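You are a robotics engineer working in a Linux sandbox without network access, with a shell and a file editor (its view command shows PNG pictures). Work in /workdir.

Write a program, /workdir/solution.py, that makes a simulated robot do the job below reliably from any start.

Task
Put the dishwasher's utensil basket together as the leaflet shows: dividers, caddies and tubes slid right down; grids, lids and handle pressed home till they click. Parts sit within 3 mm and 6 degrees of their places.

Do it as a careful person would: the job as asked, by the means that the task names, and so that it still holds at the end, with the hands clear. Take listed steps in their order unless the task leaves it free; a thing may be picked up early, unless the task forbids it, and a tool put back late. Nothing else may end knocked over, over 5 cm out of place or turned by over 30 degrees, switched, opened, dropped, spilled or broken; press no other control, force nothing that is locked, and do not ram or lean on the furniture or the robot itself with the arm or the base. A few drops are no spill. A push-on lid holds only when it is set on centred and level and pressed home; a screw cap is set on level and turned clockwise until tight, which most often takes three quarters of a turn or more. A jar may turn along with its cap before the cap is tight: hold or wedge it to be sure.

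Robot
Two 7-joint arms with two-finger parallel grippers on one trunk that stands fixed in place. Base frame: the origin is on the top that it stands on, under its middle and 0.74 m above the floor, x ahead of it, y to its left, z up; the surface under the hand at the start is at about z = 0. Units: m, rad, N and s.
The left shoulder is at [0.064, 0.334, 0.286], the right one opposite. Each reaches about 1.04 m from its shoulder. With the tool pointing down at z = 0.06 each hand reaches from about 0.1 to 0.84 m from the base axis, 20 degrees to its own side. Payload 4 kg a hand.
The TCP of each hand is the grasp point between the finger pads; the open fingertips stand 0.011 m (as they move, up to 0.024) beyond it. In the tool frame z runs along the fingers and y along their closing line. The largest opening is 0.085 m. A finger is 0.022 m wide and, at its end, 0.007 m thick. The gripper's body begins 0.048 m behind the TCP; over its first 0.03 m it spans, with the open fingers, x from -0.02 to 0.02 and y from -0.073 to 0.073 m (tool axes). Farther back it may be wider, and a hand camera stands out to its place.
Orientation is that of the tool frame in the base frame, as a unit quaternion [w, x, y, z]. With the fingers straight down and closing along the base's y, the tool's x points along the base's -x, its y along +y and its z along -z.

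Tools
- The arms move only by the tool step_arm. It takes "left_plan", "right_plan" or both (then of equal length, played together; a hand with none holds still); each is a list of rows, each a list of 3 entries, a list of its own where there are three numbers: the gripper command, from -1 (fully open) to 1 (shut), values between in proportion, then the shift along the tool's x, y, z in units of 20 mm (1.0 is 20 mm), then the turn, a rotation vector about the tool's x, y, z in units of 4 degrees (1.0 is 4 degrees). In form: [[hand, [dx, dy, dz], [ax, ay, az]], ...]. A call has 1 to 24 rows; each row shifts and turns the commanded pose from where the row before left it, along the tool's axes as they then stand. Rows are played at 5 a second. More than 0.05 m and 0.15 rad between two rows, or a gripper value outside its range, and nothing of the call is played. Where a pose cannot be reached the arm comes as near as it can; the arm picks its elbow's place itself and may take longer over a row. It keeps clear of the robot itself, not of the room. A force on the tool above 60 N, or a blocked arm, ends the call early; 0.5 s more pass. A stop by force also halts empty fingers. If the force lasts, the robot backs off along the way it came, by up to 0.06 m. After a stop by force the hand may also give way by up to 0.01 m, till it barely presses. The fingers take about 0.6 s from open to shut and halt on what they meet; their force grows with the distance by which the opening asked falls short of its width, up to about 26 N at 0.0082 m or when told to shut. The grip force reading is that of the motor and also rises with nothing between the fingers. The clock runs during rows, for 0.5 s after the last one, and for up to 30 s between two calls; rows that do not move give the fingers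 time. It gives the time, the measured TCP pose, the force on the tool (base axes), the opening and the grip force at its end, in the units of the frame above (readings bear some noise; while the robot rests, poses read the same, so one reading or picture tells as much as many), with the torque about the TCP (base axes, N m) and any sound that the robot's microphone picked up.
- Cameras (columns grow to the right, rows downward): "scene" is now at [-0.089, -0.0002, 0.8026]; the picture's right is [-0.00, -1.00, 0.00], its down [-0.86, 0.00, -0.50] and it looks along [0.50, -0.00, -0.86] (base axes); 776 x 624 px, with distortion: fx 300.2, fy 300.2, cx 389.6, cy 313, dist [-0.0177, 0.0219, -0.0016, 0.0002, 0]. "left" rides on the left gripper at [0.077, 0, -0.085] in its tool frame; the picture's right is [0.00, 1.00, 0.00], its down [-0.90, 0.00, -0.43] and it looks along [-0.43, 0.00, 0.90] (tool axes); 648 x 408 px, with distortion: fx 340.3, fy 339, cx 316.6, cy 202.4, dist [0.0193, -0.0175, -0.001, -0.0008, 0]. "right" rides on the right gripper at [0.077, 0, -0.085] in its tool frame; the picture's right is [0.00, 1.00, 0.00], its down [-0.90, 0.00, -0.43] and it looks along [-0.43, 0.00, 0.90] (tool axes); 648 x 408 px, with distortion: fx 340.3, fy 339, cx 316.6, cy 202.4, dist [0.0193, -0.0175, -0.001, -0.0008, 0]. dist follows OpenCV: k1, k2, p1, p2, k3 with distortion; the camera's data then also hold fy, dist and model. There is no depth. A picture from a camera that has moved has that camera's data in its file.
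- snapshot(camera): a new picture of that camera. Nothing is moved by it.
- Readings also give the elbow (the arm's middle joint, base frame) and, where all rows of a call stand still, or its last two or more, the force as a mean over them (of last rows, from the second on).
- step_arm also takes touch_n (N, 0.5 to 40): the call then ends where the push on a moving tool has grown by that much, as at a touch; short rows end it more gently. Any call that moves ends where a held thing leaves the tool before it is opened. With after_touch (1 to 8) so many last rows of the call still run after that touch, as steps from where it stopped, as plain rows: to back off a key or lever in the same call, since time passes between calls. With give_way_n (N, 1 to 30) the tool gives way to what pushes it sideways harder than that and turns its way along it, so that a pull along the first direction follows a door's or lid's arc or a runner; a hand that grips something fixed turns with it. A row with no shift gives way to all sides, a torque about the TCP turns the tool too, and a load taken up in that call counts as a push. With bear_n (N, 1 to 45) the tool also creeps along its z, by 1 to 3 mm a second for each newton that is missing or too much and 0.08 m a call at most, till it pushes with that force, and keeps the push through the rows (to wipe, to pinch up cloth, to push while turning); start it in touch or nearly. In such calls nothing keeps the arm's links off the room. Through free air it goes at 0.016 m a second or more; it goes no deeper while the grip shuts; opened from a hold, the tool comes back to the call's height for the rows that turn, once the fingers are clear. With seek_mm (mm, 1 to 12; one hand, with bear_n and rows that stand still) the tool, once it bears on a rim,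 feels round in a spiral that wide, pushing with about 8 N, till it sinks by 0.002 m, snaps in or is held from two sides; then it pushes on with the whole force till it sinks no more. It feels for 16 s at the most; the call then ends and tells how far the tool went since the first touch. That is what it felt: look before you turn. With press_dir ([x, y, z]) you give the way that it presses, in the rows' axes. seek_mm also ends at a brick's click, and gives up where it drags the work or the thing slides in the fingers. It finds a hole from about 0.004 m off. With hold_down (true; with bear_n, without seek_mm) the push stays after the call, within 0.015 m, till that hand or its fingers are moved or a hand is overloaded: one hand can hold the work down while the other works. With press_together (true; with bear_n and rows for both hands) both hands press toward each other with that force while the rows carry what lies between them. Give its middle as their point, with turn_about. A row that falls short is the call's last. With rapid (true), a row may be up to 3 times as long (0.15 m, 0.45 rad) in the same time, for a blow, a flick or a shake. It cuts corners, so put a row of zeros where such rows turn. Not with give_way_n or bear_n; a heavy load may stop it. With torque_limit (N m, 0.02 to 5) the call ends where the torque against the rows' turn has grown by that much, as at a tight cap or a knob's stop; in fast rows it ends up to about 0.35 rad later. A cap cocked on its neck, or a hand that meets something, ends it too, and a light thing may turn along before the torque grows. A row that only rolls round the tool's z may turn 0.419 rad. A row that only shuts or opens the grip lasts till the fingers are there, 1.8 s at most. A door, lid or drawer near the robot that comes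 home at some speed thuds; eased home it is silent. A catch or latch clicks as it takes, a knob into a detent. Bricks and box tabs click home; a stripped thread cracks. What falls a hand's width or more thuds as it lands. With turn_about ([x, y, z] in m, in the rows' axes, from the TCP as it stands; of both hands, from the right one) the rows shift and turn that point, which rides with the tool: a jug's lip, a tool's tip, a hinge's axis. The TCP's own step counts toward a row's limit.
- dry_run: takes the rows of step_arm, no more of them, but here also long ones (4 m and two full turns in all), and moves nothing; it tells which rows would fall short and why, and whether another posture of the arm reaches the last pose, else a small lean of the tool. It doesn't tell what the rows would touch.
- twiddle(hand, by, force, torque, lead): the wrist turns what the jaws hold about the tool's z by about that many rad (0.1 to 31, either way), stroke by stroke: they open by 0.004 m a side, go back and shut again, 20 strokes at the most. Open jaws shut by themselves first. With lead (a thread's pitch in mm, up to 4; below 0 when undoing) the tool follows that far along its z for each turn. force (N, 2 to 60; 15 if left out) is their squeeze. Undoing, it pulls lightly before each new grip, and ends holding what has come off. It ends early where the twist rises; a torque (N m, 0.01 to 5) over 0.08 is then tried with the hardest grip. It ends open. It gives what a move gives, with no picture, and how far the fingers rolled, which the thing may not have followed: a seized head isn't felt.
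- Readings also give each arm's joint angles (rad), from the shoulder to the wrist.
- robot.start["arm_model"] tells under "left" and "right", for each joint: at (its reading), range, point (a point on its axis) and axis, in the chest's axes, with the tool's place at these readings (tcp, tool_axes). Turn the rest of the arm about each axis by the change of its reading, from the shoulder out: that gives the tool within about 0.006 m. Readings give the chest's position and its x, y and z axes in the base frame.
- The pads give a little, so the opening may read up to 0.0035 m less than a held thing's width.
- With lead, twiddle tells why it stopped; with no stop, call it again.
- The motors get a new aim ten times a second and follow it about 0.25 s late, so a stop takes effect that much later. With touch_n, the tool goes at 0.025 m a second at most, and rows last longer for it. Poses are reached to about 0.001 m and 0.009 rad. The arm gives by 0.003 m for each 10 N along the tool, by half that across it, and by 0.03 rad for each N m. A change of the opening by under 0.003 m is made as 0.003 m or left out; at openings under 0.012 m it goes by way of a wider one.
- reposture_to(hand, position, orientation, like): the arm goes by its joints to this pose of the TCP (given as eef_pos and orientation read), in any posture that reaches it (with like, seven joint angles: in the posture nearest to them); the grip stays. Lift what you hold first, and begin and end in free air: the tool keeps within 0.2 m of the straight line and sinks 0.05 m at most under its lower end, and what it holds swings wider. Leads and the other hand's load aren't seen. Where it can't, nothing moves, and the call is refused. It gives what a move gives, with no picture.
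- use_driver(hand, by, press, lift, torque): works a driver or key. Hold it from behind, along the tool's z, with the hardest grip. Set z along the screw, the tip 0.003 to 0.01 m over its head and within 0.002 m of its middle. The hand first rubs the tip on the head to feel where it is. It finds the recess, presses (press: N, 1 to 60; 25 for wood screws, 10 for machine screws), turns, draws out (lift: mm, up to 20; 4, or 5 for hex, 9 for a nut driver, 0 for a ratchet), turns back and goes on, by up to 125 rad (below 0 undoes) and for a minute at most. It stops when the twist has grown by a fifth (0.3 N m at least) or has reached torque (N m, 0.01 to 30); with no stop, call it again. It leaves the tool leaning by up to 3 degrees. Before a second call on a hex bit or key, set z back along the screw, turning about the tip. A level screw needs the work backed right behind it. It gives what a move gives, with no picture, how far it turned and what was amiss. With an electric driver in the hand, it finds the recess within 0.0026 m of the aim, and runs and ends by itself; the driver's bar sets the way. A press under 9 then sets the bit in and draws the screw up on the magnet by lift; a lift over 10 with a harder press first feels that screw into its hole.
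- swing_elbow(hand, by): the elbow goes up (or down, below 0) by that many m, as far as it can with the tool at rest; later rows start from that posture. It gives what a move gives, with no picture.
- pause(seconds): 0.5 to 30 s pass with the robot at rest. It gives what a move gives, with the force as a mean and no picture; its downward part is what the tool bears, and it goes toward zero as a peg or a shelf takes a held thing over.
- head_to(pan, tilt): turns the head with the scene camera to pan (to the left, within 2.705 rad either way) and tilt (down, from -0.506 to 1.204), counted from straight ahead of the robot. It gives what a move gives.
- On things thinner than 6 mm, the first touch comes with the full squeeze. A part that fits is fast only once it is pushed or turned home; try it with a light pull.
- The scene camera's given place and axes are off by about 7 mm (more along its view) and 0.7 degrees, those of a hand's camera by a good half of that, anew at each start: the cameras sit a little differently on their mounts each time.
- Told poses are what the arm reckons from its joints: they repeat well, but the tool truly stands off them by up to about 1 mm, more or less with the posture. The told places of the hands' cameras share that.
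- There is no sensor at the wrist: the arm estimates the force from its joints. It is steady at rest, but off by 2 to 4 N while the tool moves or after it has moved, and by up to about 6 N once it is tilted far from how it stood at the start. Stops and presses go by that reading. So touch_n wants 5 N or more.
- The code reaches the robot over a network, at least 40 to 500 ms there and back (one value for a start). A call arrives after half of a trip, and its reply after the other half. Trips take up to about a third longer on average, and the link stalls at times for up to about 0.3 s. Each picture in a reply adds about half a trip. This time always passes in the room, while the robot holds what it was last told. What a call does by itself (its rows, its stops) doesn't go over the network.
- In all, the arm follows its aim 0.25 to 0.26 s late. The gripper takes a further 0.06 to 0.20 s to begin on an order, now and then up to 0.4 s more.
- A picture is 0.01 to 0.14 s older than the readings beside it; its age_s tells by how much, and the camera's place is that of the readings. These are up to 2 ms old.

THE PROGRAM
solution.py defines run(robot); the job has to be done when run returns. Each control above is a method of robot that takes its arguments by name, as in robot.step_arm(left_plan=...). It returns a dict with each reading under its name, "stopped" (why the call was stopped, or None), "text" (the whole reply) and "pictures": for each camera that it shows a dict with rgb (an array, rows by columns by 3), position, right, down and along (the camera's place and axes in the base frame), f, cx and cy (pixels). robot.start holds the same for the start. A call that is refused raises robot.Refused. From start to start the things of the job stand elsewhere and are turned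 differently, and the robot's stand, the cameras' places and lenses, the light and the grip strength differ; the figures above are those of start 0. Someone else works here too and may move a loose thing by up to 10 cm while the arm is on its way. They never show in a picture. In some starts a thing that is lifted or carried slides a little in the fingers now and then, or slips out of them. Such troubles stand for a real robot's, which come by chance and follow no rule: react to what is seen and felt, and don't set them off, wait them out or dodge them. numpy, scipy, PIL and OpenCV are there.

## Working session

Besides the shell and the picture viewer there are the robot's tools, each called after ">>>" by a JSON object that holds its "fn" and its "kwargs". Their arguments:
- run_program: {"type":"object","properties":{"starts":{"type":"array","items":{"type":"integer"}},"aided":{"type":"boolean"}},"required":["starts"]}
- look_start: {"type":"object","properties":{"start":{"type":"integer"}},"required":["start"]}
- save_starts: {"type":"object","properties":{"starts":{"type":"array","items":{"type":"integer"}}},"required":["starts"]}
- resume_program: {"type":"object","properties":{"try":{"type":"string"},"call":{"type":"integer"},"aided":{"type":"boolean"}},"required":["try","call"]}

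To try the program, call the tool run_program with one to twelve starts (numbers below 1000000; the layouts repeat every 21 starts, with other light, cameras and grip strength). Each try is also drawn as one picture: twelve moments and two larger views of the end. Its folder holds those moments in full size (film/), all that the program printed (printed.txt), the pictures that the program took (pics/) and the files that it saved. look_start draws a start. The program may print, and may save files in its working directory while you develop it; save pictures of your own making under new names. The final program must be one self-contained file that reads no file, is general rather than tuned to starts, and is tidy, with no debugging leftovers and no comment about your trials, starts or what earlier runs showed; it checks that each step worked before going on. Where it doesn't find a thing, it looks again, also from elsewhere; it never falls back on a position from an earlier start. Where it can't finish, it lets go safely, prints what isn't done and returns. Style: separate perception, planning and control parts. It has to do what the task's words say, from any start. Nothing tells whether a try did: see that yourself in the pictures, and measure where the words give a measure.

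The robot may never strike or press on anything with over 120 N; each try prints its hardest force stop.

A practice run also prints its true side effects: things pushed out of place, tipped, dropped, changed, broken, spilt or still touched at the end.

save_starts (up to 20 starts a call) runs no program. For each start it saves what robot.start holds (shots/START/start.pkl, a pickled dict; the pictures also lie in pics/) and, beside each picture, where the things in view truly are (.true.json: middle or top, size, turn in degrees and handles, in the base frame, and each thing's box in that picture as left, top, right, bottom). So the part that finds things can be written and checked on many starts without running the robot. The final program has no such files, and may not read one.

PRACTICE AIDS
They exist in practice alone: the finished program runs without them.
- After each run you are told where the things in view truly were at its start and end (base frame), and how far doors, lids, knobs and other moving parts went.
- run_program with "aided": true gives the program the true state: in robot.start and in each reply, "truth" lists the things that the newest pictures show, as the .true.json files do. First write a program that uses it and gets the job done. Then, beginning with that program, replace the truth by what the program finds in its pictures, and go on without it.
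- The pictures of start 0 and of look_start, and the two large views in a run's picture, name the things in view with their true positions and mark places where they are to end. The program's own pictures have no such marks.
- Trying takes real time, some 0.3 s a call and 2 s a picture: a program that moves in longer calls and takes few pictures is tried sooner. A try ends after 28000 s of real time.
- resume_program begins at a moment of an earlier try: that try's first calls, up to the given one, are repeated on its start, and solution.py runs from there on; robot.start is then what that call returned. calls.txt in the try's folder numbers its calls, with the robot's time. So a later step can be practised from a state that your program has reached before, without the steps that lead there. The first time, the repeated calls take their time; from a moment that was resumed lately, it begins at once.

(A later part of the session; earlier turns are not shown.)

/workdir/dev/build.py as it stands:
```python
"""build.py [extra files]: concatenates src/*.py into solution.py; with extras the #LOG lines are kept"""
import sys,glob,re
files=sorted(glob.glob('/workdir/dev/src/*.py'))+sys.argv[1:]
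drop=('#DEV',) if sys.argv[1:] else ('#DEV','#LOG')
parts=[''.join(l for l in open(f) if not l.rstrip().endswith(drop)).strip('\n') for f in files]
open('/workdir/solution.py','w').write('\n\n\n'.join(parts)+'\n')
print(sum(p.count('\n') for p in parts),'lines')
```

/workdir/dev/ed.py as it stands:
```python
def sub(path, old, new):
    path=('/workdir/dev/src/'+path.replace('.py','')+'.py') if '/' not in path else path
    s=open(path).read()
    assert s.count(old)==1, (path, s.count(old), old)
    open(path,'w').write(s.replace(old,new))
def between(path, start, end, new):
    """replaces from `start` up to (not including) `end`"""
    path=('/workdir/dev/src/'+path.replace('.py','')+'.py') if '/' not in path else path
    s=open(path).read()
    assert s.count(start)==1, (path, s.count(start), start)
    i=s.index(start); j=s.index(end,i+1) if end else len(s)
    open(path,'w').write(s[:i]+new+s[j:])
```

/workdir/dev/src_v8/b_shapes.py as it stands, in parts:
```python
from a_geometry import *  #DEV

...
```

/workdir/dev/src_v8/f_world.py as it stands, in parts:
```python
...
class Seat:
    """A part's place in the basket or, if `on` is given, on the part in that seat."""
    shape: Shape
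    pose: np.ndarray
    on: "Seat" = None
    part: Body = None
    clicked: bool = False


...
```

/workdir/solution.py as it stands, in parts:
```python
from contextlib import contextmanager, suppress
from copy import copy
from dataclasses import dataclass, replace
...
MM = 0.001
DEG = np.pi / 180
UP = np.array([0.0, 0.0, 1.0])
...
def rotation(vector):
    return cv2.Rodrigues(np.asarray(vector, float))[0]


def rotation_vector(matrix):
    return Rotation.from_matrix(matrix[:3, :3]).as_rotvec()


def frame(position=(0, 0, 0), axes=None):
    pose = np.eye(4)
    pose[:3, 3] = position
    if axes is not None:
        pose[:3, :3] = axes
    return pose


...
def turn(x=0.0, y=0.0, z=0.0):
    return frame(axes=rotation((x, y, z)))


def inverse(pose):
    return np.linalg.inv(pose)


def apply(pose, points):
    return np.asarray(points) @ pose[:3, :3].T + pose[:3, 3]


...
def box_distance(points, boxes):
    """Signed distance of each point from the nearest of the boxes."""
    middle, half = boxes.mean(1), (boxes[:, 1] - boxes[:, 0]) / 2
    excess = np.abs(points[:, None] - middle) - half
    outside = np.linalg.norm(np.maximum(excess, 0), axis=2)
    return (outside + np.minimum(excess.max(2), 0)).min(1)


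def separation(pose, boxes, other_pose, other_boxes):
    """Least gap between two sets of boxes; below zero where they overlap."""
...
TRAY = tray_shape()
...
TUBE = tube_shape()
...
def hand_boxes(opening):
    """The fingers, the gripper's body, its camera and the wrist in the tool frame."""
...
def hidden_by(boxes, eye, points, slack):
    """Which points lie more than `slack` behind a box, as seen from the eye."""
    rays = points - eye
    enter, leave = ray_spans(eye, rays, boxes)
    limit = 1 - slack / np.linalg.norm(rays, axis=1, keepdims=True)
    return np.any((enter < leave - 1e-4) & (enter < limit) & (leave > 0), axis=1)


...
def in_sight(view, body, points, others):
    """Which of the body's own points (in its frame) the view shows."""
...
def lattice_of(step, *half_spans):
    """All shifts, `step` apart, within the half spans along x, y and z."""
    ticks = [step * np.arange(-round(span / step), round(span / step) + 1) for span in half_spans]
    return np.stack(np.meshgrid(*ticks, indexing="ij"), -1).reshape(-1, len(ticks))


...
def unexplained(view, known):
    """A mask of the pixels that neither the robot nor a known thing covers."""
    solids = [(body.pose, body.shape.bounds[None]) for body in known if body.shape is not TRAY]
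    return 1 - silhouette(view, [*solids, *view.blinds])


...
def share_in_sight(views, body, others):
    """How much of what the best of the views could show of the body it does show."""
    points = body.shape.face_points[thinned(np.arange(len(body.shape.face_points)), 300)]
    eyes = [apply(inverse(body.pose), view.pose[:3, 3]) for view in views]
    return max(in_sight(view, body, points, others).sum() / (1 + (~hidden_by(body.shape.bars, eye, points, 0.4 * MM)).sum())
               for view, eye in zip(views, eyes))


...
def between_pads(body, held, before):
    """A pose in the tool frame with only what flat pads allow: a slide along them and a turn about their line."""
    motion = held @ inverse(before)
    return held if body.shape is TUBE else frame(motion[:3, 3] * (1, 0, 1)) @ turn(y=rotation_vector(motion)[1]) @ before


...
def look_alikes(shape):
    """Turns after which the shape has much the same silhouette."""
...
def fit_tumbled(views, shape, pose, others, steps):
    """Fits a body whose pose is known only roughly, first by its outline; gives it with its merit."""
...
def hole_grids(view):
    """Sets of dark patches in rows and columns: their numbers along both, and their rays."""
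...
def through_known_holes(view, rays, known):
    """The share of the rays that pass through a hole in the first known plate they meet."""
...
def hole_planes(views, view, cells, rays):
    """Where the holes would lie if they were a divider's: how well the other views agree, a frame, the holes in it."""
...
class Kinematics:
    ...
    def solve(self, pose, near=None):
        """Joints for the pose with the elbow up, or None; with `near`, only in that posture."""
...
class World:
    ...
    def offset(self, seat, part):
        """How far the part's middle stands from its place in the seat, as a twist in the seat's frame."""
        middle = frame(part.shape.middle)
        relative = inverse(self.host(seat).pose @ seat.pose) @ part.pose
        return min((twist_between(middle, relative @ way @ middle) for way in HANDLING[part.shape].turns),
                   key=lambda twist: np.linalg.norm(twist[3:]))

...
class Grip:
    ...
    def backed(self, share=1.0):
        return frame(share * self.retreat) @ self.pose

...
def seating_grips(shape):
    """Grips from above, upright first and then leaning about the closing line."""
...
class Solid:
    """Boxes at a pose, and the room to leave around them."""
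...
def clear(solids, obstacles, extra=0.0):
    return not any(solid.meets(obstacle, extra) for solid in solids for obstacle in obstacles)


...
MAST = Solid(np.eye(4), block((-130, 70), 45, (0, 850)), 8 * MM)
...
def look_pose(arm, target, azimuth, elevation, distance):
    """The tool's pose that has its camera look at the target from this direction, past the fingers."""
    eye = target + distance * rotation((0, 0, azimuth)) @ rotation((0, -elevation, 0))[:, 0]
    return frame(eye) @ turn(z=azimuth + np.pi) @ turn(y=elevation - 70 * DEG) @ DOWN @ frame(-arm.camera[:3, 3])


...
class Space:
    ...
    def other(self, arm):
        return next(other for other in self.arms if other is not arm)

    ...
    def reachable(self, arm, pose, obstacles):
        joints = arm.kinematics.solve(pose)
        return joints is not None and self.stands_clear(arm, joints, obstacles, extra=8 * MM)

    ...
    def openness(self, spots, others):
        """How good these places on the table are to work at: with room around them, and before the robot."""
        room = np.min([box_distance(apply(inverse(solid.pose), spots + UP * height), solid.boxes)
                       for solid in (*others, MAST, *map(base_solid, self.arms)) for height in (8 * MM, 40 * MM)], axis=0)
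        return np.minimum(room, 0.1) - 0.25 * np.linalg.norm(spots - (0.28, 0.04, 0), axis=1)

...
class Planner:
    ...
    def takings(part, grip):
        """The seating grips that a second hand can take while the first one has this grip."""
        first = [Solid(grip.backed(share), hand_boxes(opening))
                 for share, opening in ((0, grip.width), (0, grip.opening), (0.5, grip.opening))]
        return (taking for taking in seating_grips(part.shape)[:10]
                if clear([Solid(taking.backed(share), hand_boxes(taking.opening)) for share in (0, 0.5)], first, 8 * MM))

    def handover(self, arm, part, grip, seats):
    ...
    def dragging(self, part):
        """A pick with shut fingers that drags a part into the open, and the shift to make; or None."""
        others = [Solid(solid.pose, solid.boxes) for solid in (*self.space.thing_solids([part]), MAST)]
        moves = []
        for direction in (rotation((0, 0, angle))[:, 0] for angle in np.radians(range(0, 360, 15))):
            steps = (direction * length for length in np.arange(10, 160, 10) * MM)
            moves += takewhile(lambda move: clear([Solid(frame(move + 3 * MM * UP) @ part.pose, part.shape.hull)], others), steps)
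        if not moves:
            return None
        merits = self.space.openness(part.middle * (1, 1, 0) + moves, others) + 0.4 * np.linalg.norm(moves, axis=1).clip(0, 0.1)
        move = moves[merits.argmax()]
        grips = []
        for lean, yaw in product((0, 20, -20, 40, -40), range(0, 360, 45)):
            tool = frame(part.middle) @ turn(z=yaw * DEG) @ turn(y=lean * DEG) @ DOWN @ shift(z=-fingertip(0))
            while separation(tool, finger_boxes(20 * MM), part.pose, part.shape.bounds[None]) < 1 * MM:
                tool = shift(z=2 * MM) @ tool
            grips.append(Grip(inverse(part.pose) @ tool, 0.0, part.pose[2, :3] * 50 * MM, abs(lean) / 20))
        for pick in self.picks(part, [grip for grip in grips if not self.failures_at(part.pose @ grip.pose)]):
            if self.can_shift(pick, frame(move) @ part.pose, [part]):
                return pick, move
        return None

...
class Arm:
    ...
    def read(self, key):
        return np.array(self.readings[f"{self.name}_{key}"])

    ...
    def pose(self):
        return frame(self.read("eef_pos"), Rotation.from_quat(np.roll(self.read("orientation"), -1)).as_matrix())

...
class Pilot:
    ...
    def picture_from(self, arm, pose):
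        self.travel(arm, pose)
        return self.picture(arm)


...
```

```bash
cd /workdir/dev && sed -n '331,$p' src/d_finding.py
```

```text
# Perception: parts that have fallen and lie anyhow
# ======================================================================

ADRIFT = (6 * MM,) * 3 + (0.15,) * 3


def skin_of(shape, count=120):
    """Points spread evenly over the shape's convex hull, from its middle, and their normals."""
    hull = ConvexHull(shape.outline - shape.middle)
    first, second, third = hull.points[hull.simplices].transpose(1, 0, 2)
    areas = np.cumsum(np.linalg.norm(np.cross(second - first, third - first), axis=1))
    ticks = np.arange(count) + 0.5
    facet = np.searchsorted(areas, ticks * areas[-1] / count)
    out, across = np.sqrt(ticks * 0.7549 % 1)[:, None], (ticks * 0.5698 % 1)[:, None]
    points = first[facet] + out * (second - first)[facet] + out * across * (third - second)[facet]
    return points.astype(np.float32), hull.equations[facet, :3].astype(np.float32)


def evidence(view, shape, known):
    """For each pixel, from -1 to 1, how much it speaks for a part of that shape that isn't known yet."""
    def beyond(bodies):
        return cv2.erode(unexplained(view, bodies), np.ones((7, 7)))

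    likeness = view.likeness(shape.colours) * (view.texture if shape.perforated else 1)
    patch = cv2.morphologyEx(likeness, cv2.MORPH_CLOSE, cv2.getStructuringElement(cv2.MORPH_ELLIPSE, (15, 15)))
    basket = next(body for body in known if body.shape.name == BASKET.name)
    seated = [Body(piece, basket.pose @ pose) for piece, pose in basket.shape.pieces]
    telling = beyond([body for body in known if body.shape is LEAFLET or body.shape.colours[0] in shape.colours])
    if shape is DIVIDER:
        telling *= beyond([basket])
    elif "dark" in shape.colours:
        telling *= np.maximum(beyond([basket]), 1 - beyond([body for body in seated if body.shape is not DIVIDER]))
        patch *= np.clip(2 - 6 * cv2.GaussianBlur(view.likeness(("yellow", "blue", "teal")), (0, 0), 6), 0, 1)
    return np.clip(3 * patch - 1, 0, 1) * telling - np.clip(1 - 3 * patch, 0, 1) * (0.25 + 0.75 * unexplained(view, known))


class Swarm:
    """Many guesses at a part's pose, which are bettered by how their silhouettes cover its patches."""

    def __init__(self, views, shape, known, area):
        size = int(40000 * np.prod(area[1] - area[0]))
        self.views, self.shape, self.random = views, shape, np.random.default_rng(0)
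        self.points, self.normals = skin_of(shape)
        self.maps = [evidence(view, shape, known) for view in views]
        self.middles = self.random.uniform([*area[0], 0], [*area[1], 0.14], (size, 3))
        self.axes = Rotation.random(size, 0).as_matrix()

    def scores(self, middles, axes, blur):
        turned = axes.astype(np.float32).transpose(0, 2, 1)
        points, normals = self.points @ turned, self.normals @ turned
        middles[:, 2] = np.maximum(middles[:, 2], -points[..., 2].min(1))
        points, total = points + middles[:, None].astype(np.float32), 0.0
        for view, image in zip(self.views, self.maps):
            sight = view.pose[:3, 3].astype(np.float32) - points
            areas = np.maximum((sight * normals).sum(2), 0) / (sight * sight).sum(2) ** 1.5
            image = np.pad(cv2.GaussianBlur(image, (0, 0), blur)[1:-1, 1:-1], 1)
            total = total + (areas * sample(image, view.project(points))).mean(1)
        return total * 4 * 0.33 ** 2 / len(self.views)

    def settle(self, size=100, brood=12, rounds=22):
        """The poses at which the best guesses end up, the best first, and its score."""
        batches = [slice(first, first + 5000) for first in range(0, len(self.middles), 5000)]
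        scores = np.concatenate([self.scores(self.middles[batch], self.axes[batch], 6) for batch in batches])
        chosen = np.argsort(-scores)[:size]
        middles, axes, rows = self.middles[chosen], self.axes[chosen], np.arange(size)
        for step in np.geomspace(1, 0.07, rounds):
            noise = step * self.random.normal(size=(size, brood, 6)) * (np.arange(brood) > 0)[:, None]
            tried_middles = (middles[:, None] + 12 * MM * noise[..., :3]).reshape(-1, 3)
            turns = Rotation.from_rotvec(0.4 * noise[..., 3:].reshape(-1, 3)).as_matrix()
            tried_axes = turns @ np.repeat(axes, brood, axis=0)
            scores = self.scores(tried_middles, tried_axes, 2 + 4 * step).reshape(size, brood)
            best = rows * brood + scores.argmax(1)
            middles, axes = tried_middles[best], tried_axes[best]
        order = np.argsort(-scores.max(1))
        return [frame(middles[k], axes[k]) @ frame(-self.shape.middle) for k in order], scores.max()

    def support(self, body, others):
        """The mean evidence at the places where the views should show the body."""
        places = [face_places(view, body, others) for view in self.views]
        values = [sample(image, view.project(seen)[None])[0]
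                  for view, image, seen in zip(self.views, self.maps, places) if len(seen)]
        return np.concatenate(values).mean() if values else 0.0

    def rule_out(self, body):
        for view, image in zip(self.views, self.maps):
            covered = cv2.dilate(silhouette(view, [(body.pose, body.shape.bounds[None])]), np.ones((9, 9)))
            image[(covered > 0) & (image > 0)] = 0


def look_alikes(shape):
    """Turns after which the shape has much the same silhouette."""
    if shape is TUBE:
        upside_down = shift(z=shape.bounds[1, 2]) @ turn(x=np.pi)
        return [way @ turn(z=yaw * DEG) for way in (np.eye(4), upside_down) for yaw in range(0, 360, 45)]
    sides = shape.bounds[1] - shape.bounds[0]
    turns = [axes for axes in Rotation.create_group("O").as_matrix().round()
             if np.abs(np.log(np.abs(axes) @ sides / sides)).max() < 0.25 and (shape is CADDY or axes[:, 0].sum() > 0)]
    return [frame(shape.middle, axes) @ frame(-shape.middle) for axes in turns]


def distinct(shape, poses):
    """The poses in which the shape fills another space than in any before them."""
    seen = []
    for pose in poses:
        corners = apply(pose, corners_of(shape.bounds))
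        if all(np.linalg.norm(corners[:, None] - other, axis=2).min(1).mean() > 0.25 * shape.radius for other in seen):
            seen.append(corners)
            yield pose


def find_seated(views, shape, home, others):
    """The body that has fallen into its seat by itself, in a list; an empty one if none has."""
    body = Body(shape, home)
    seeing = best_views(views, body, others, 4)
    merit = fit_alone(seeing, body, others, LYING, CALIBRATED) if seeing else 0.0
    note("  seated?", shape.name, round(merit, 2), off_truth(body))  #LOG
    return [body] if merit > (FAINT if shape is DIVIDER else LIKELY + 0.13) and stands_free(body, others) else []


def fit_tumbled(views, shape, pose, others, steps):
    """Fits a body whose pose is known only roughly, first by its outline; gives it with its merit."""
    body = Body(shape, pose)
    for step in steps:
        poses = [spun(body, vector * step / shape.radius) for vector in (np.zeros(3), *np.eye(3), *-np.eye(3))]
        shifts = lattice_of(step, 2 * step, 2 * step, 2 * step)
        scores = search(views, body, poses, shifts, step, others)
        best_pose, best_shift = np.unravel_index(scores.argmax(), scores.shape)
        body.pose = frame(shifts[best_shift]) @ poses[best_pose]
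    fit(views, {body: Play(frame(body.middle), ADRIFT)}, others, reaches=(6, 4, 3), main_only=True)
    return body, fit_alone(views, body, others, LYING, CALIBRATED)


def penetration(body, others):
    """How deep the body would reach into other things or the table."""
    lowest = apply(body.pose, body.shape.outline)[:, 2].min()
    return -min(0.0, lowest, *(separation(body.pose, body.shape.hull, other.pose, other.shape.hull) for other in others))


def find_tumbled(views, shape, known, area, count):
    """Up to `count` bodies of the shape that lie in the area and are not known yet."""
    swarm, found = Swarm(views, shape, known, area), []
    for _ in range(count + 3):
        poses, score = swarm.settle()
        others, results = [*known, *found], []
        seeing = best_views(views, Body(shape, poses[0]), others, 4)
        if score < 0.08 or not seeing:
            break
        for pose in islice(distinct(shape, poses), 3):
            results += [fit_tumbled(seeing, shape, pose @ way, others, (3 * MM, 1.5 * MM)) for way in look_alikes(shape)]
            body, merit = max(results, key=lambda result: result[1] + overlap(seeing, result[0], others))
            if merit < SURE:
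                results += [fit_tumbled(seeing, shape, pose @ way, others, np.array([7, 7, 5, 5, 3, 3, 2, 1.5]) * MM)
                            for way in look_alikes(shape)[:4]]
                body, merit = max(results, key=lambda result: result[1] + overlap(seeing, result[0], others))
            if merit > SURE:
                break
        LOG.append((swarm.support(body, others), poses, results))  #LOG
        note("  tumbled", shape.name, round(score, 2), round(swarm.support(body, others), 2), round(merit, 2), np.round(body.middle, 3), round(np.degrees(np.arccos(body.pose[2, 2]))), off_truth(body))  #LOG
        is_real = merit > LIKELY and swarm.support(body, others) > 0.25 and penetration(body, others) < 4 * MM
        found += [body] if is_real else []
        if len(found) == count:
            break
        swarm.rule_out(body if is_real else Body(shape, poses[0]))
    return found


# ======================================================================
# Perception: a divider by its holes, where its colour doesn't set it off
# ======================================================================

HOLE_PLACES = np.array(list(product([0.0], *(np.mean(spans, axis=1) for spans in DIVIDER_HOLES.values()))))
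HOLE_PITCH = np.ptp(HOLE_PLACES[[0, len(DIVIDER_HOLES["z"]) + 1]], axis=0)


def hole_grids(view):
    """Sets of dark patches in rows and columns: their numbers along both, and their rays."""
    _, _, stats, centres = cv2.connectedComponentsWithStats((view.hollows > 0.45).astype(np.uint8), connectivity=4)
    small = (stats[:, cv2.CC_STAT_AREA] > 4) & (stats[:, cv2.CC_STAT_AREA] < 250)
    centres, sizes = centres[small], np.log(stats[small, cv2.CC_STAT_AREA])
    tree, taken, cells = cKDTree(centres), np.zeros(len(centres), bool), lattice_of(1, 8, 8)
    terms = np.column_stack([np.ones(len(cells)), cells, cells ** 2, cells.prod(1)])
    for seed, centre in enumerate(centres if len(centres) > 8 else ()):
        first, *steps = centres[tree.query(centre, 9)[1][1:]] - centre
        second = next((step for step in steps if abs(unit(step) @ unit(first)) < 0.8), None)
        if taken[seed] or second is None or np.linalg.norm(second) > 30:
            continue
        expected, matched = centre + cells @ (first, second), ~cells.any(1)
        for _ in range(10):
            misses, nearest = tree.query(expected)
            adjoining = np.abs(cells[:, None] - cells[matched]).sum(2).min(1) < 2
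            matched = adjoining & (misses < 0.15 * np.linalg.norm(first) + 0.6) & (np.abs(sizes[nearest] - sizes[seed]) < 0.9)
            if matched.sum() < 4:
                break
            normal = terms[matched].T @ terms[matched] + np.diag([1e-6] * 3 + [10] * 3)
            expected = terms @ np.linalg.solve(normal, terms[matched].T @ centres[nearest[matched]])
        if matched.sum() > 8 and taken[nearest[matched]].mean() < 0.7:
            taken[nearest[matched]] = True
            yield cells[matched], view.rays(centres[nearest[matched]])


def through_known_holes(view, rays, known):
    """The share of the rays that pass through a hole in the first known plate they meet."""
    def distances(body, boxes):
        camera = inverse(body.pose) @ view.pose
        enter, leave = ray_spans(camera[:3, 3], unit(rays) @ camera[:3, :3].T, boxes)
        return np.where(enter < leave, enter, 9.0).min(1)

    plates, bars = np.min([(distances(body, body.shape.hull), distances(body, body.shape.bars))
                           for body in known if body.shape.perforated], axis=0)
    return (bars > plates + 3 * MM).mean()


def hole_planes(views, view, cells, rays):
    """Where the holes would lie if they were a divider's: how well the other views agree, a frame, the holes in it."""
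    for shear, order in product((0, 1, -1), (1, -1)):
        numbers = (cells + np.outer(cells[:, 1], (shear, 0)))[:, ::order]
        spots = np.column_stack([np.zeros(len(cells)), numbers - np.median(numbers, axis=0).round()]) * HOLE_PITCH
        _, turns, places, _ = cv2.solvePnPGeneric(spots, rays[:, :2].copy(), np.eye(3), None, flags=cv2.SOLVEPNP_IPPE)
        for vector, place in zip(turns, places):
            plane = view.pose @ frame(place.ravel(), rotation(vector))
            shifts = np.outer(np.linspace(-0.06, 0.06, 25), plane[:3, 3] - view.pose[:3, 3])
            scores = np.zeros(len(shifts))
            for other in [other for other in views if other is not view]:
                on_holes, on_bars = (sample(other.hollows, other.project(apply(plane, points) + shifts[:, None]))
                                     for points in (spots, spots + HOLE_PITCH / 2))
                scores += np.maximum(0, (on_holes - on_bars).sum(1)) / (len(spots) + 20)
            yield scores.max(), frame(shifts[scores.argmax()]) @ plane, spots


def fit_on_holes(views, plane, spots, others):
    """The divider that fits best with its holes at these spots of the plane, and its quality."""
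    places = [way @ frame(-hole) for way in (np.eye(4), turn(x=np.pi)) for hole in HOLE_PLACES]
    places = [place for place in places if (cKDTree(apply(place, HOLE_PLACES)).query(spots)[0] < 1 * MM).mean() > 0.8
              and penetration(Body(DIVIDER, plane @ place), others) < 10 * MM]
    body = Body(DIVIDER, plane @ places[0] if places else plane)
    views = places and best_views(views, body, others, 4)
    if not views:
        return body, 0.0
    scores = search(views, body, [plane @ place for place in places], lattice_of(*[2 * MM] * 4), 2 * MM, others)
    place = places[scores.max(1).argmax()]
    body.pose = plane @ place
    fit_alone(views, body, others, (3 * MM,) * 3 + (0.08,) * 3, CALIBRATED)
    body = max((Body(DIVIDER, body.pose @ inverse(place) @ other_place) for other_place in places),
               key=lambda trial: quality(views, trial, others) + agreement(views, trial, others, True)[0]
               - penetration(trial, others) / (30 * MM))
    return body, fit_alone(views, body, others, LYING, CALIBRATED)


def find_by_holes(views, known, area, count):
    """Up to `count` dividers in the area that are not known yet."""
    guesses = [guess for view in views for cells, rays in hole_grids(view) if through_known_holes(view, rays, known) < 0.8
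               for guess in hole_planes(views, view, cells, rays)]
    low, high, found = (*area[0], -8 * MM), (*area[1], 0.17), []
    guesses = [guess for guess in guesses if np.all((low < guess[1][:3, 3]) & (guess[1][:3, 3] < high))]
    for _, plane, spots in sorted(guesses, key=lambda guess: -guess[0])[:10]:
        others = [*known, *found]
        if len(found) < count and stands_free(Body(DIVIDER, plane @ frame(-DIVIDER.middle)), others):
            body, merit = fit_on_holes(views, plane, spots, others)
            if merit > LIKELY: note("  by holes", round(merit, 2), np.round(body.middle, 3), round(penetration(body, others) / MM), off_truth(body))  #LOG
            if merit > SURE and penetration(body, others) < 4 * MM and stands_free(body, others):
                found.append(body)
    return found
LOG=[];HEAT=[0];MATCH=[];note=off_truth=lambda *a: None  #LOG
```

```bash
cd /workdir/dev && python3 build.py && awk 'length>120 {print FILENAME": "FNR": "length}' src/*.py | wc -l; for f in src/*.py; do awk -v f=$f 'length>120 && !/#LOG/ {print f":"FNR":"$0}' $f; done; python3 -m pyflakes ../solution.py 2>&1 | head
```

```text
2879 lines
25
src/d_finding.py:118:    return max(in_sight(view, body, points, others).sum() / (1 + (~hidden_by(body.shape.bars, eye, points, 0.4 * MM)).sum())
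src/d_finding.py:182:        inside = box_distance(local[None], other.shape.hull)[0] < 0 or np.linalg.norm(local - other.shape.middle) < 12 * MM
src/d_finding.py:323:    return held if body.shape is TUBE else frame(motion[:3, 3] * (1, 0, 1)) @ turn(y=rotation_vector(motion)[1]) @ before
src/d_finding.py:364:    return np.clip(3 * patch - 1, 0, 1) * telling - np.clip(1 - 3 * patch, 0, 1) * (0.25 + 0.75 * unexplained(view, known))
src/d_finding.py:466:    return -min(0.0, lowest, *(separation(body.pose, body.shape.hull, other.pose, other.shape.hull) for other in others))
src/d_finding.py:479:            results += [fit_tumbled(seeing, shape, pose @ way, others, (3 * MM, 1.5 * MM)) for way in look_alikes(shape)]
src/d_finding.py:521:            matched = adjoining & (misses < 0.15 * np.linalg.norm(first) + 0.6) & (np.abs(sizes[nearest] - sizes[seed]) < 0.9)
src/d_finding.py:581:    guesses = [guess for view in views for cells, rays in hole_grids(view) if through_known_holes(view, rays, known) < 0.8
src/g_routes.py:167:            nearest = [[tree[0], *sorted(tree[1:], key=lambda path: np.abs(path[-1] - via).max())[:2]] for tree in trees]
src/g_routes.py:178:        changes = sorted(product((0, 15, -15, 30, -30, 45, -45), (0, 10, -10, 20)), key=lambda change: np.hypot(*change))
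src/g_routes.py:179:        poses = (look_pose(arm, target, azimuth + aside * DEG, elevation + higher * DEG, distance) for aside, higher in changes)
src/g_routes.py:200:        return (pose for _, pose in sorted(options, key=lambda option: option[0]) if self.reachable(arm, pose, obstacles))
src/g_routes.py:205:                       for solid in (*others, MAST, *map(base_solid, self.arms)) for height in (8 * MM, 40 * MM)], axis=0)
src/h_ways.py:143:                if clear([Solid(taking.backed(share), hand_boxes(taking.opening)) for share in (0, 0.5)], first, 8 * MM))
src/h_ways.py:188:            moves += takewhile(lambda move: clear([Solid(frame(move + 3 * MM * UP) @ part.pose, part.shape.hull)], others), steps)
src/h_ways.py:191:        merits = self.space.openness(part.middle * (1, 1, 0) + moves, others) + 0.4 * np.linalg.norm(moves, axis=1).clip(0, 0.1)
src/h_ways.py:219:        moves = [(*offset[:2], yaw * DEG) for offset in lattice_of(5 * MM, 0.12, 0.09, 0) for yaw in (0, 8, -8, 16, -16)]
src/i_arm.py:169:            route = [joints for ends in zip([arm.joints, *route], route) for joints in np.linspace(*ends, pieces + 1)[1:]]
src/j_scout.py:81:        return [self.pilot.picture_from(arm, pose) for pose in sorted(poses, key=lambda pose: arm.kinematics.solve(pose)[6])]
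src/k_fitter.py:34:        poses = (look_pose(arm, body.middle, side + turned * DEG, 55 * DEG, 0.3) for turned in (60, -60, 120, -120, 180))
python3.13: No module named pyflakes
```

```bash
cd /workdir/dev && python3 - <<'EOF'
from ed import *
sub('a_geometry', "from contextlib import contextmanager, suppress\n", '''"""Puts the dishwasher's utensil basket together as its leaflet shows.

Perception fits models of the parts to the edges and colours in the hands' pictures.
Planning chooses grips, seats and routes that keep clear of everything that has been seen.
Control moves the arms, looks and feels whether each step worked, and reports a Trouble if not.
The job takes the seats in the leaflet's order and, after a Trouble, looks again and plans anew.
"""

from contextlib import contextmanager, suppress
''')
sub('d_finding', """    eyes = [apply(inverse(body.pose), view.pose[:3, 3]) for view in views]
    return max(in_sight(view, body, points, others).sum() / (1 + (~hidden_by(body.shape.bars, eye, points, 0.4 * MM)).sum())
               for view, eye in zip(views, eyes))
""", """    eyes = [apply(inverse(body.pose), view.pose[:3, 3]) for view in views]
    facing = [(~hidden_by(body.shape.bars, eye, points, 0.4 * MM)).sum() for eye in eyes]
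    return max(in_sight(view, body, points, others).sum() / (1 + most) for view, most in zip(views, facing))
""")
sub('d_finding', """        inside = box_distance(local[None], other.shape.hull)[0] < 0 or np.linalg.norm(local - other.shape.middle) < 12 * MM
        return inside and TRAY not in (body.shape, other.shape)
""", """        inside = box_distance(local[None], other.shape.hull)[0] < 0
        amid = np.linalg.norm(local - other.shape.middle) < 12 * MM
        return (inside or amid) and TRAY not in (body.shape, other.shape)
""")
sub('d_finding', """    motion = held @ inverse(before)
    return held if body.shape is TUBE else frame(motion[:3, 3] * (1, 0, 1)) @ turn(y=rotation_vector(motion)[1]) @ before
""", """    if body.shape is TUBE:
        return held
    motion = held @ inverse(before)
    return frame(motion[:3, 3] * (1, 0, 1)) @ turn(y=rotation_vector(motion)[1]) @ before
""")
sub('d_finding', """    return np.clip(3 * patch - 1, 0, 1) * telling - np.clip(1 - 3 * patch, 0, 1) * (0.25 + 0.75 * unexplained(view, known))
""", """    against = np.clip(1 - 3 * patch, 0, 1) * (0.25 + 0.75 * unexplained(view, known))
    return np.clip(3 * patch - 1, 0, 1) * telling - against
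""")
sub('d_finding', """    return -min(0.0, lowest, *(separation(body.pose, body.shape.hull, other.pose, other.shape.hull) for other in others))
""", """    gaps = [separation(body.pose, body.shape.hull, other.pose, other.shape.hull) for other in others]
    return -min(0.0, lowest, *gaps)
""")
sub('d_finding', """            results += [fit_tumbled(seeing, shape, pose @ way, others, (3 * MM, 1.5 * MM)) for way in look_alikes(shape)]
""", """            results += [fit_tumbled(seeing, shape, pose @ way, others, (3 * MM, 1.5 * MM))
                        for way in look_alikes(shape)]
""")
sub('d_finding', """            matched = adjoining & (misses < 0.15 * np.linalg.norm(first) + 0.6) & (np.abs(sizes[nearest] - sizes[seed]) < 0.9)
""", """            alike = np.abs(sizes[nearest] - sizes[seed]) < 0.9
            matched = adjoining & alike & (misses < 0.15 * np.linalg.norm(first) + 0.6)
""")
sub('d_finding', """    guesses = [guess for view in views for cells, rays in hole_grids(view) if through_known_holes(view, rays, known) < 0.8
               for guess in hole_planes(views, view, cells, rays)]
""", """    guesses = [guess for view in views for cells, rays in hole_grids(view)
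               if through_known_holes(view, rays, known) < 0.8 for guess in hole_planes(views, view, cells, rays)]
""")
sub('g_routes', """            nearest = [[tree[0], *sorted(tree[1:], key=lambda path: np.abs(path[-1] - via).max())[:2]] for tree in trees]
""", """            nearest = [[root, *sorted(rest, key=lambda path: np.abs(path[-1] - via).max())[:2]]
                       for root, *rest in trees]
""")
sub('g_routes', """        changes = sorted(product((0, 15, -15, 30, -30, 45, -45), (0, 10, -10, 20)), key=lambda change: np.hypot(*change))
        poses = (look_pose(arm, target, azimuth + aside * DEG, elevation + higher * DEG, distance) for aside, higher in changes)
""", """        changes = sorted(product((0, 15, -15, 30, -30, 45, -45), (0, 10, -10, 20)), key=np.linalg.norm)
        poses = (look_pose(arm, target, azimuth + aside * DEG, elevation + higher * DEG, distance)
                 for aside, higher in changes)
""")
sub('g_routes', """        return (pose for _, pose in sorted(options, key=lambda option: option[0]) if self.reachable(arm, pose, obstacles))
""", """        options.sort(key=lambda option: option[0])
        return (pose for _, pose in options if self.reachable(arm, pose, obstacles))
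""")
sub('g_routes', """        room = np.min([box_distance(apply(inverse(solid.pose), spots + UP * height), solid.boxes)
                       for solid in (*others, MAST, *map(base_solid, self.arms)) for height in (8 * MM, 40 * MM)], axis=0)
""", """        solids = [*others, MAST, *map(base_solid, self.arms)]
        room = np.min([box_distance(apply(inverse(solid.pose), spots + UP * height), solid.boxes)
                       for solid in solids for height in (8 * MM, 40 * MM)], axis=0)
""")
sub('h_ways', """        return (taking for taking in seating_grips(part.shape)[:10]
                if clear([Solid(taking.backed(share), hand_boxes(taking.opening)) for share in (0, 0.5)], first, 8 * MM))
""", """        for taking in seating_grips(part.shape)[:10]:
            second = [Solid(taking.backed(share), hand_boxes(taking.opening)) for share in (0, 0.5)]
            if clear(second, first, 8 * MM):
                yield taking
""")
between('h_ways', """        moves = []
        for direction in""", """        grips = []
        for lean, yaw""", """        moves = []

        def is_free(move):
            return clear([Solid(frame(move + 3 * MM * UP) @ part.pose, part.shape.hull)], others)

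        for direction in (rotation((0, 0, angle))[:, 0] for angle in np.radians(range(0, 360, 15))):
            moves += takewhile(is_free, (direction * length for length in np.arange(10, 160, 10) * MM))
        if not moves:
            return None
        lengths = np.linalg.norm(moves, axis=1).clip(0, 0.1)
        move = moves[np.argmax(self.space.openness(part.middle * (1, 1, 0) + moves, others) + 0.4 * lengths)]
""")
sub('h_ways', """        moves = [(*offset[:2], yaw * DEG) for offset in lattice_of(5 * MM, 0.12, 0.09, 0) for yaw in (0, 8, -8, 16, -16)]
""", """        moves = [(x, y, yaw * DEG) for x, y in lattice_of(5 * MM, 0.12, 0.09) for yaw in (0, 8, -8, 16, -16)]
""")
sub('i_arm', """            route = [joints for ends in zip([arm.joints, *route], route) for joints in np.linspace(*ends, pieces + 1)[1:]]
""", """            legs = zip([arm.joints, *route], route)
            route = [joints for ends in legs for joints in np.linspace(*ends, pieces + 1)[1:]]
""")
sub('j_scout', """        return [self.pilot.picture_from(arm, pose) for pose in sorted(poses, key=lambda pose: arm.kinematics.solve(pose)[6])]
""", """        by_wrist_roll = sorted(poses, key=lambda pose: arm.kinematics.solve(pose)[6])
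        return [self.pilot.picture_from(arm, pose) for pose in by_wrist_roll]
""")
sub('k_fitter', """        poses = (look_pose(arm, body.middle, side + turned * DEG, 55 * DEG, 0.3) for turned in (60, -60, 120, -120, 180))
""", """        poses = (look_pose(arm, body.middle, side + turned * DEG, 55 * DEG, 0.3)
                 for turned in (60, -60, 120, -120, 180))
""")
EOF
python3 build.py; awk 'length>120 {print FNR": "$0}' ../solution.py; cat > lint.py <<'EOF'
import ast,re,collections
s=open('/workdir/solution.py').read(); t=ast.parse(s)
words=collections.Counter(re.findall(r'[A-Za-z_][A-Za-z_0-9]*',s))
for n in ast.walk(t):
    if isinstance(n,(ast.FunctionDef,ast.ClassDef)) and words[n.name]<2: print('unused def',n.name)
    if isinstance(n,ast.Assign):
        for x in ast.walk(n):
            if isinstance(x,ast.Name) and isinstance(x.ctx,ast.Store) and words[x.id]<2: print('unused name',x.id)
    if isinstance(n,(ast.Import,ast.ImportFrom)):
        for a in n.names:
            if words[a.asname or a.name]<2: print('unused import',a.name)
for f in ast.walk(t):
    if isinstance(f,ast.FunctionDef):
        loads={x.id for x in ast.walk(f) if isinstance(x,ast.Name) and isinstance(x.ctx,ast.Load)}
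        for x in ast.walk(f):
            if isinstance(x,ast.Name) and isinstance(x.ctx,ast.Store) and x.id not in loads and x.id!='_': print('unused local',f.name,x.id)
        for a in f.args.args:
            if a.arg not in loads and a.arg!='self': print('unused arg',f.name,a.arg)
import builtins,importlib.util
spec=importlib.util.spec_from_file_location('s','/workdir/solution.py'); m=importlib.util.module_from_spec(spec); spec.loader.exec_module(m)
stores={x.id for x in ast.walk(t) if isinstance(x,ast.Name) and isinstance(x.ctx,ast.Store)}|{a.arg for x in ast.walk(t) if isinstance(x,ast.arguments) for a in [*x.args,*x.kwonlyargs,x.vararg,x.kwarg] if a}|{x.name for x in ast.walk(t) if isinstance(x,(ast.FunctionDef,ast.ExceptHandler))}
for x in ast.walk(t):
    if isinstance(x,ast.Name) and isinstance(x.ctx,ast.Load) and x.id not in stores and not hasattr(m,x.id) and not hasattr(builtins,x.id): print('undefined',x.id,x.lineno)
print([w for w in ('note','STATE','LOG','DEV','truth','open','pickle') if words[w]])
EOF
python3 lint.py
```

```text
2906 lines
unused def __len__
unused local search row
unused local search row
unused local detour tree
unused local detour treeTraceback (most recent call last):
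  File "/workdir/dev/lint.py", line 20, in <module>
    spec=importlib.util.spec_from_file_location('s','/workdir/solution.py'); m=importlib.util.module_from_spec(spec); spec.loader.exec_module(m)
                                                                                                                      ~~~~~~~~~~~~~~~~~~~~~~~^^^
  File "<frozen importlib._bootstrap_external>", line 1023, in exec_module
  File "<frozen importlib._bootstrap>", line 488, in _call_with_frames_removed
  File "/workdir/solution.py", line 1409, in <module>
    @dataclass(eq=False)
     ~~~~~~~~~^^^^^^^^^^
    return _process_class(cls, init, repr, eq, order, unsafe_hash,
                          frozen, match_args, kw_only, slots,
                          weakref_slot)
    and _is_type(type, cls, dataclasses, dataclasses.KW_ONLY,
        ~~~~~~~~^^^^^^^^^^^^^^^^^^^^^^^^^^^^^^^^^^^^^^^^^^^^^
                 _is_kw_only))):
                 ^^^^^^^^^^^^
    ns = sys.modules.get(cls.__module__).__dict__
         ^^^^^^^^^^^^^^^^^^^^^^^^^^^^^^^^^^^^^^^^
AttributeError: 'NoneType' object has no attribute '__dict__'. Did you mean: '__dir__'?
```

```bash
cd /workdir/dev && python3 - <<'EOF'
from ed import *
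sub('f_world', 'on: "Seat" = None', 'on: object = None')
EOF
python3 build.py; python3 lint.py; python3 build.py exp/log.py
```

```text
2906 lines
unused def __len__
unused local search row
unused local search row
unused local detour tree
unused local detour tree
['open']
3006 lines
```

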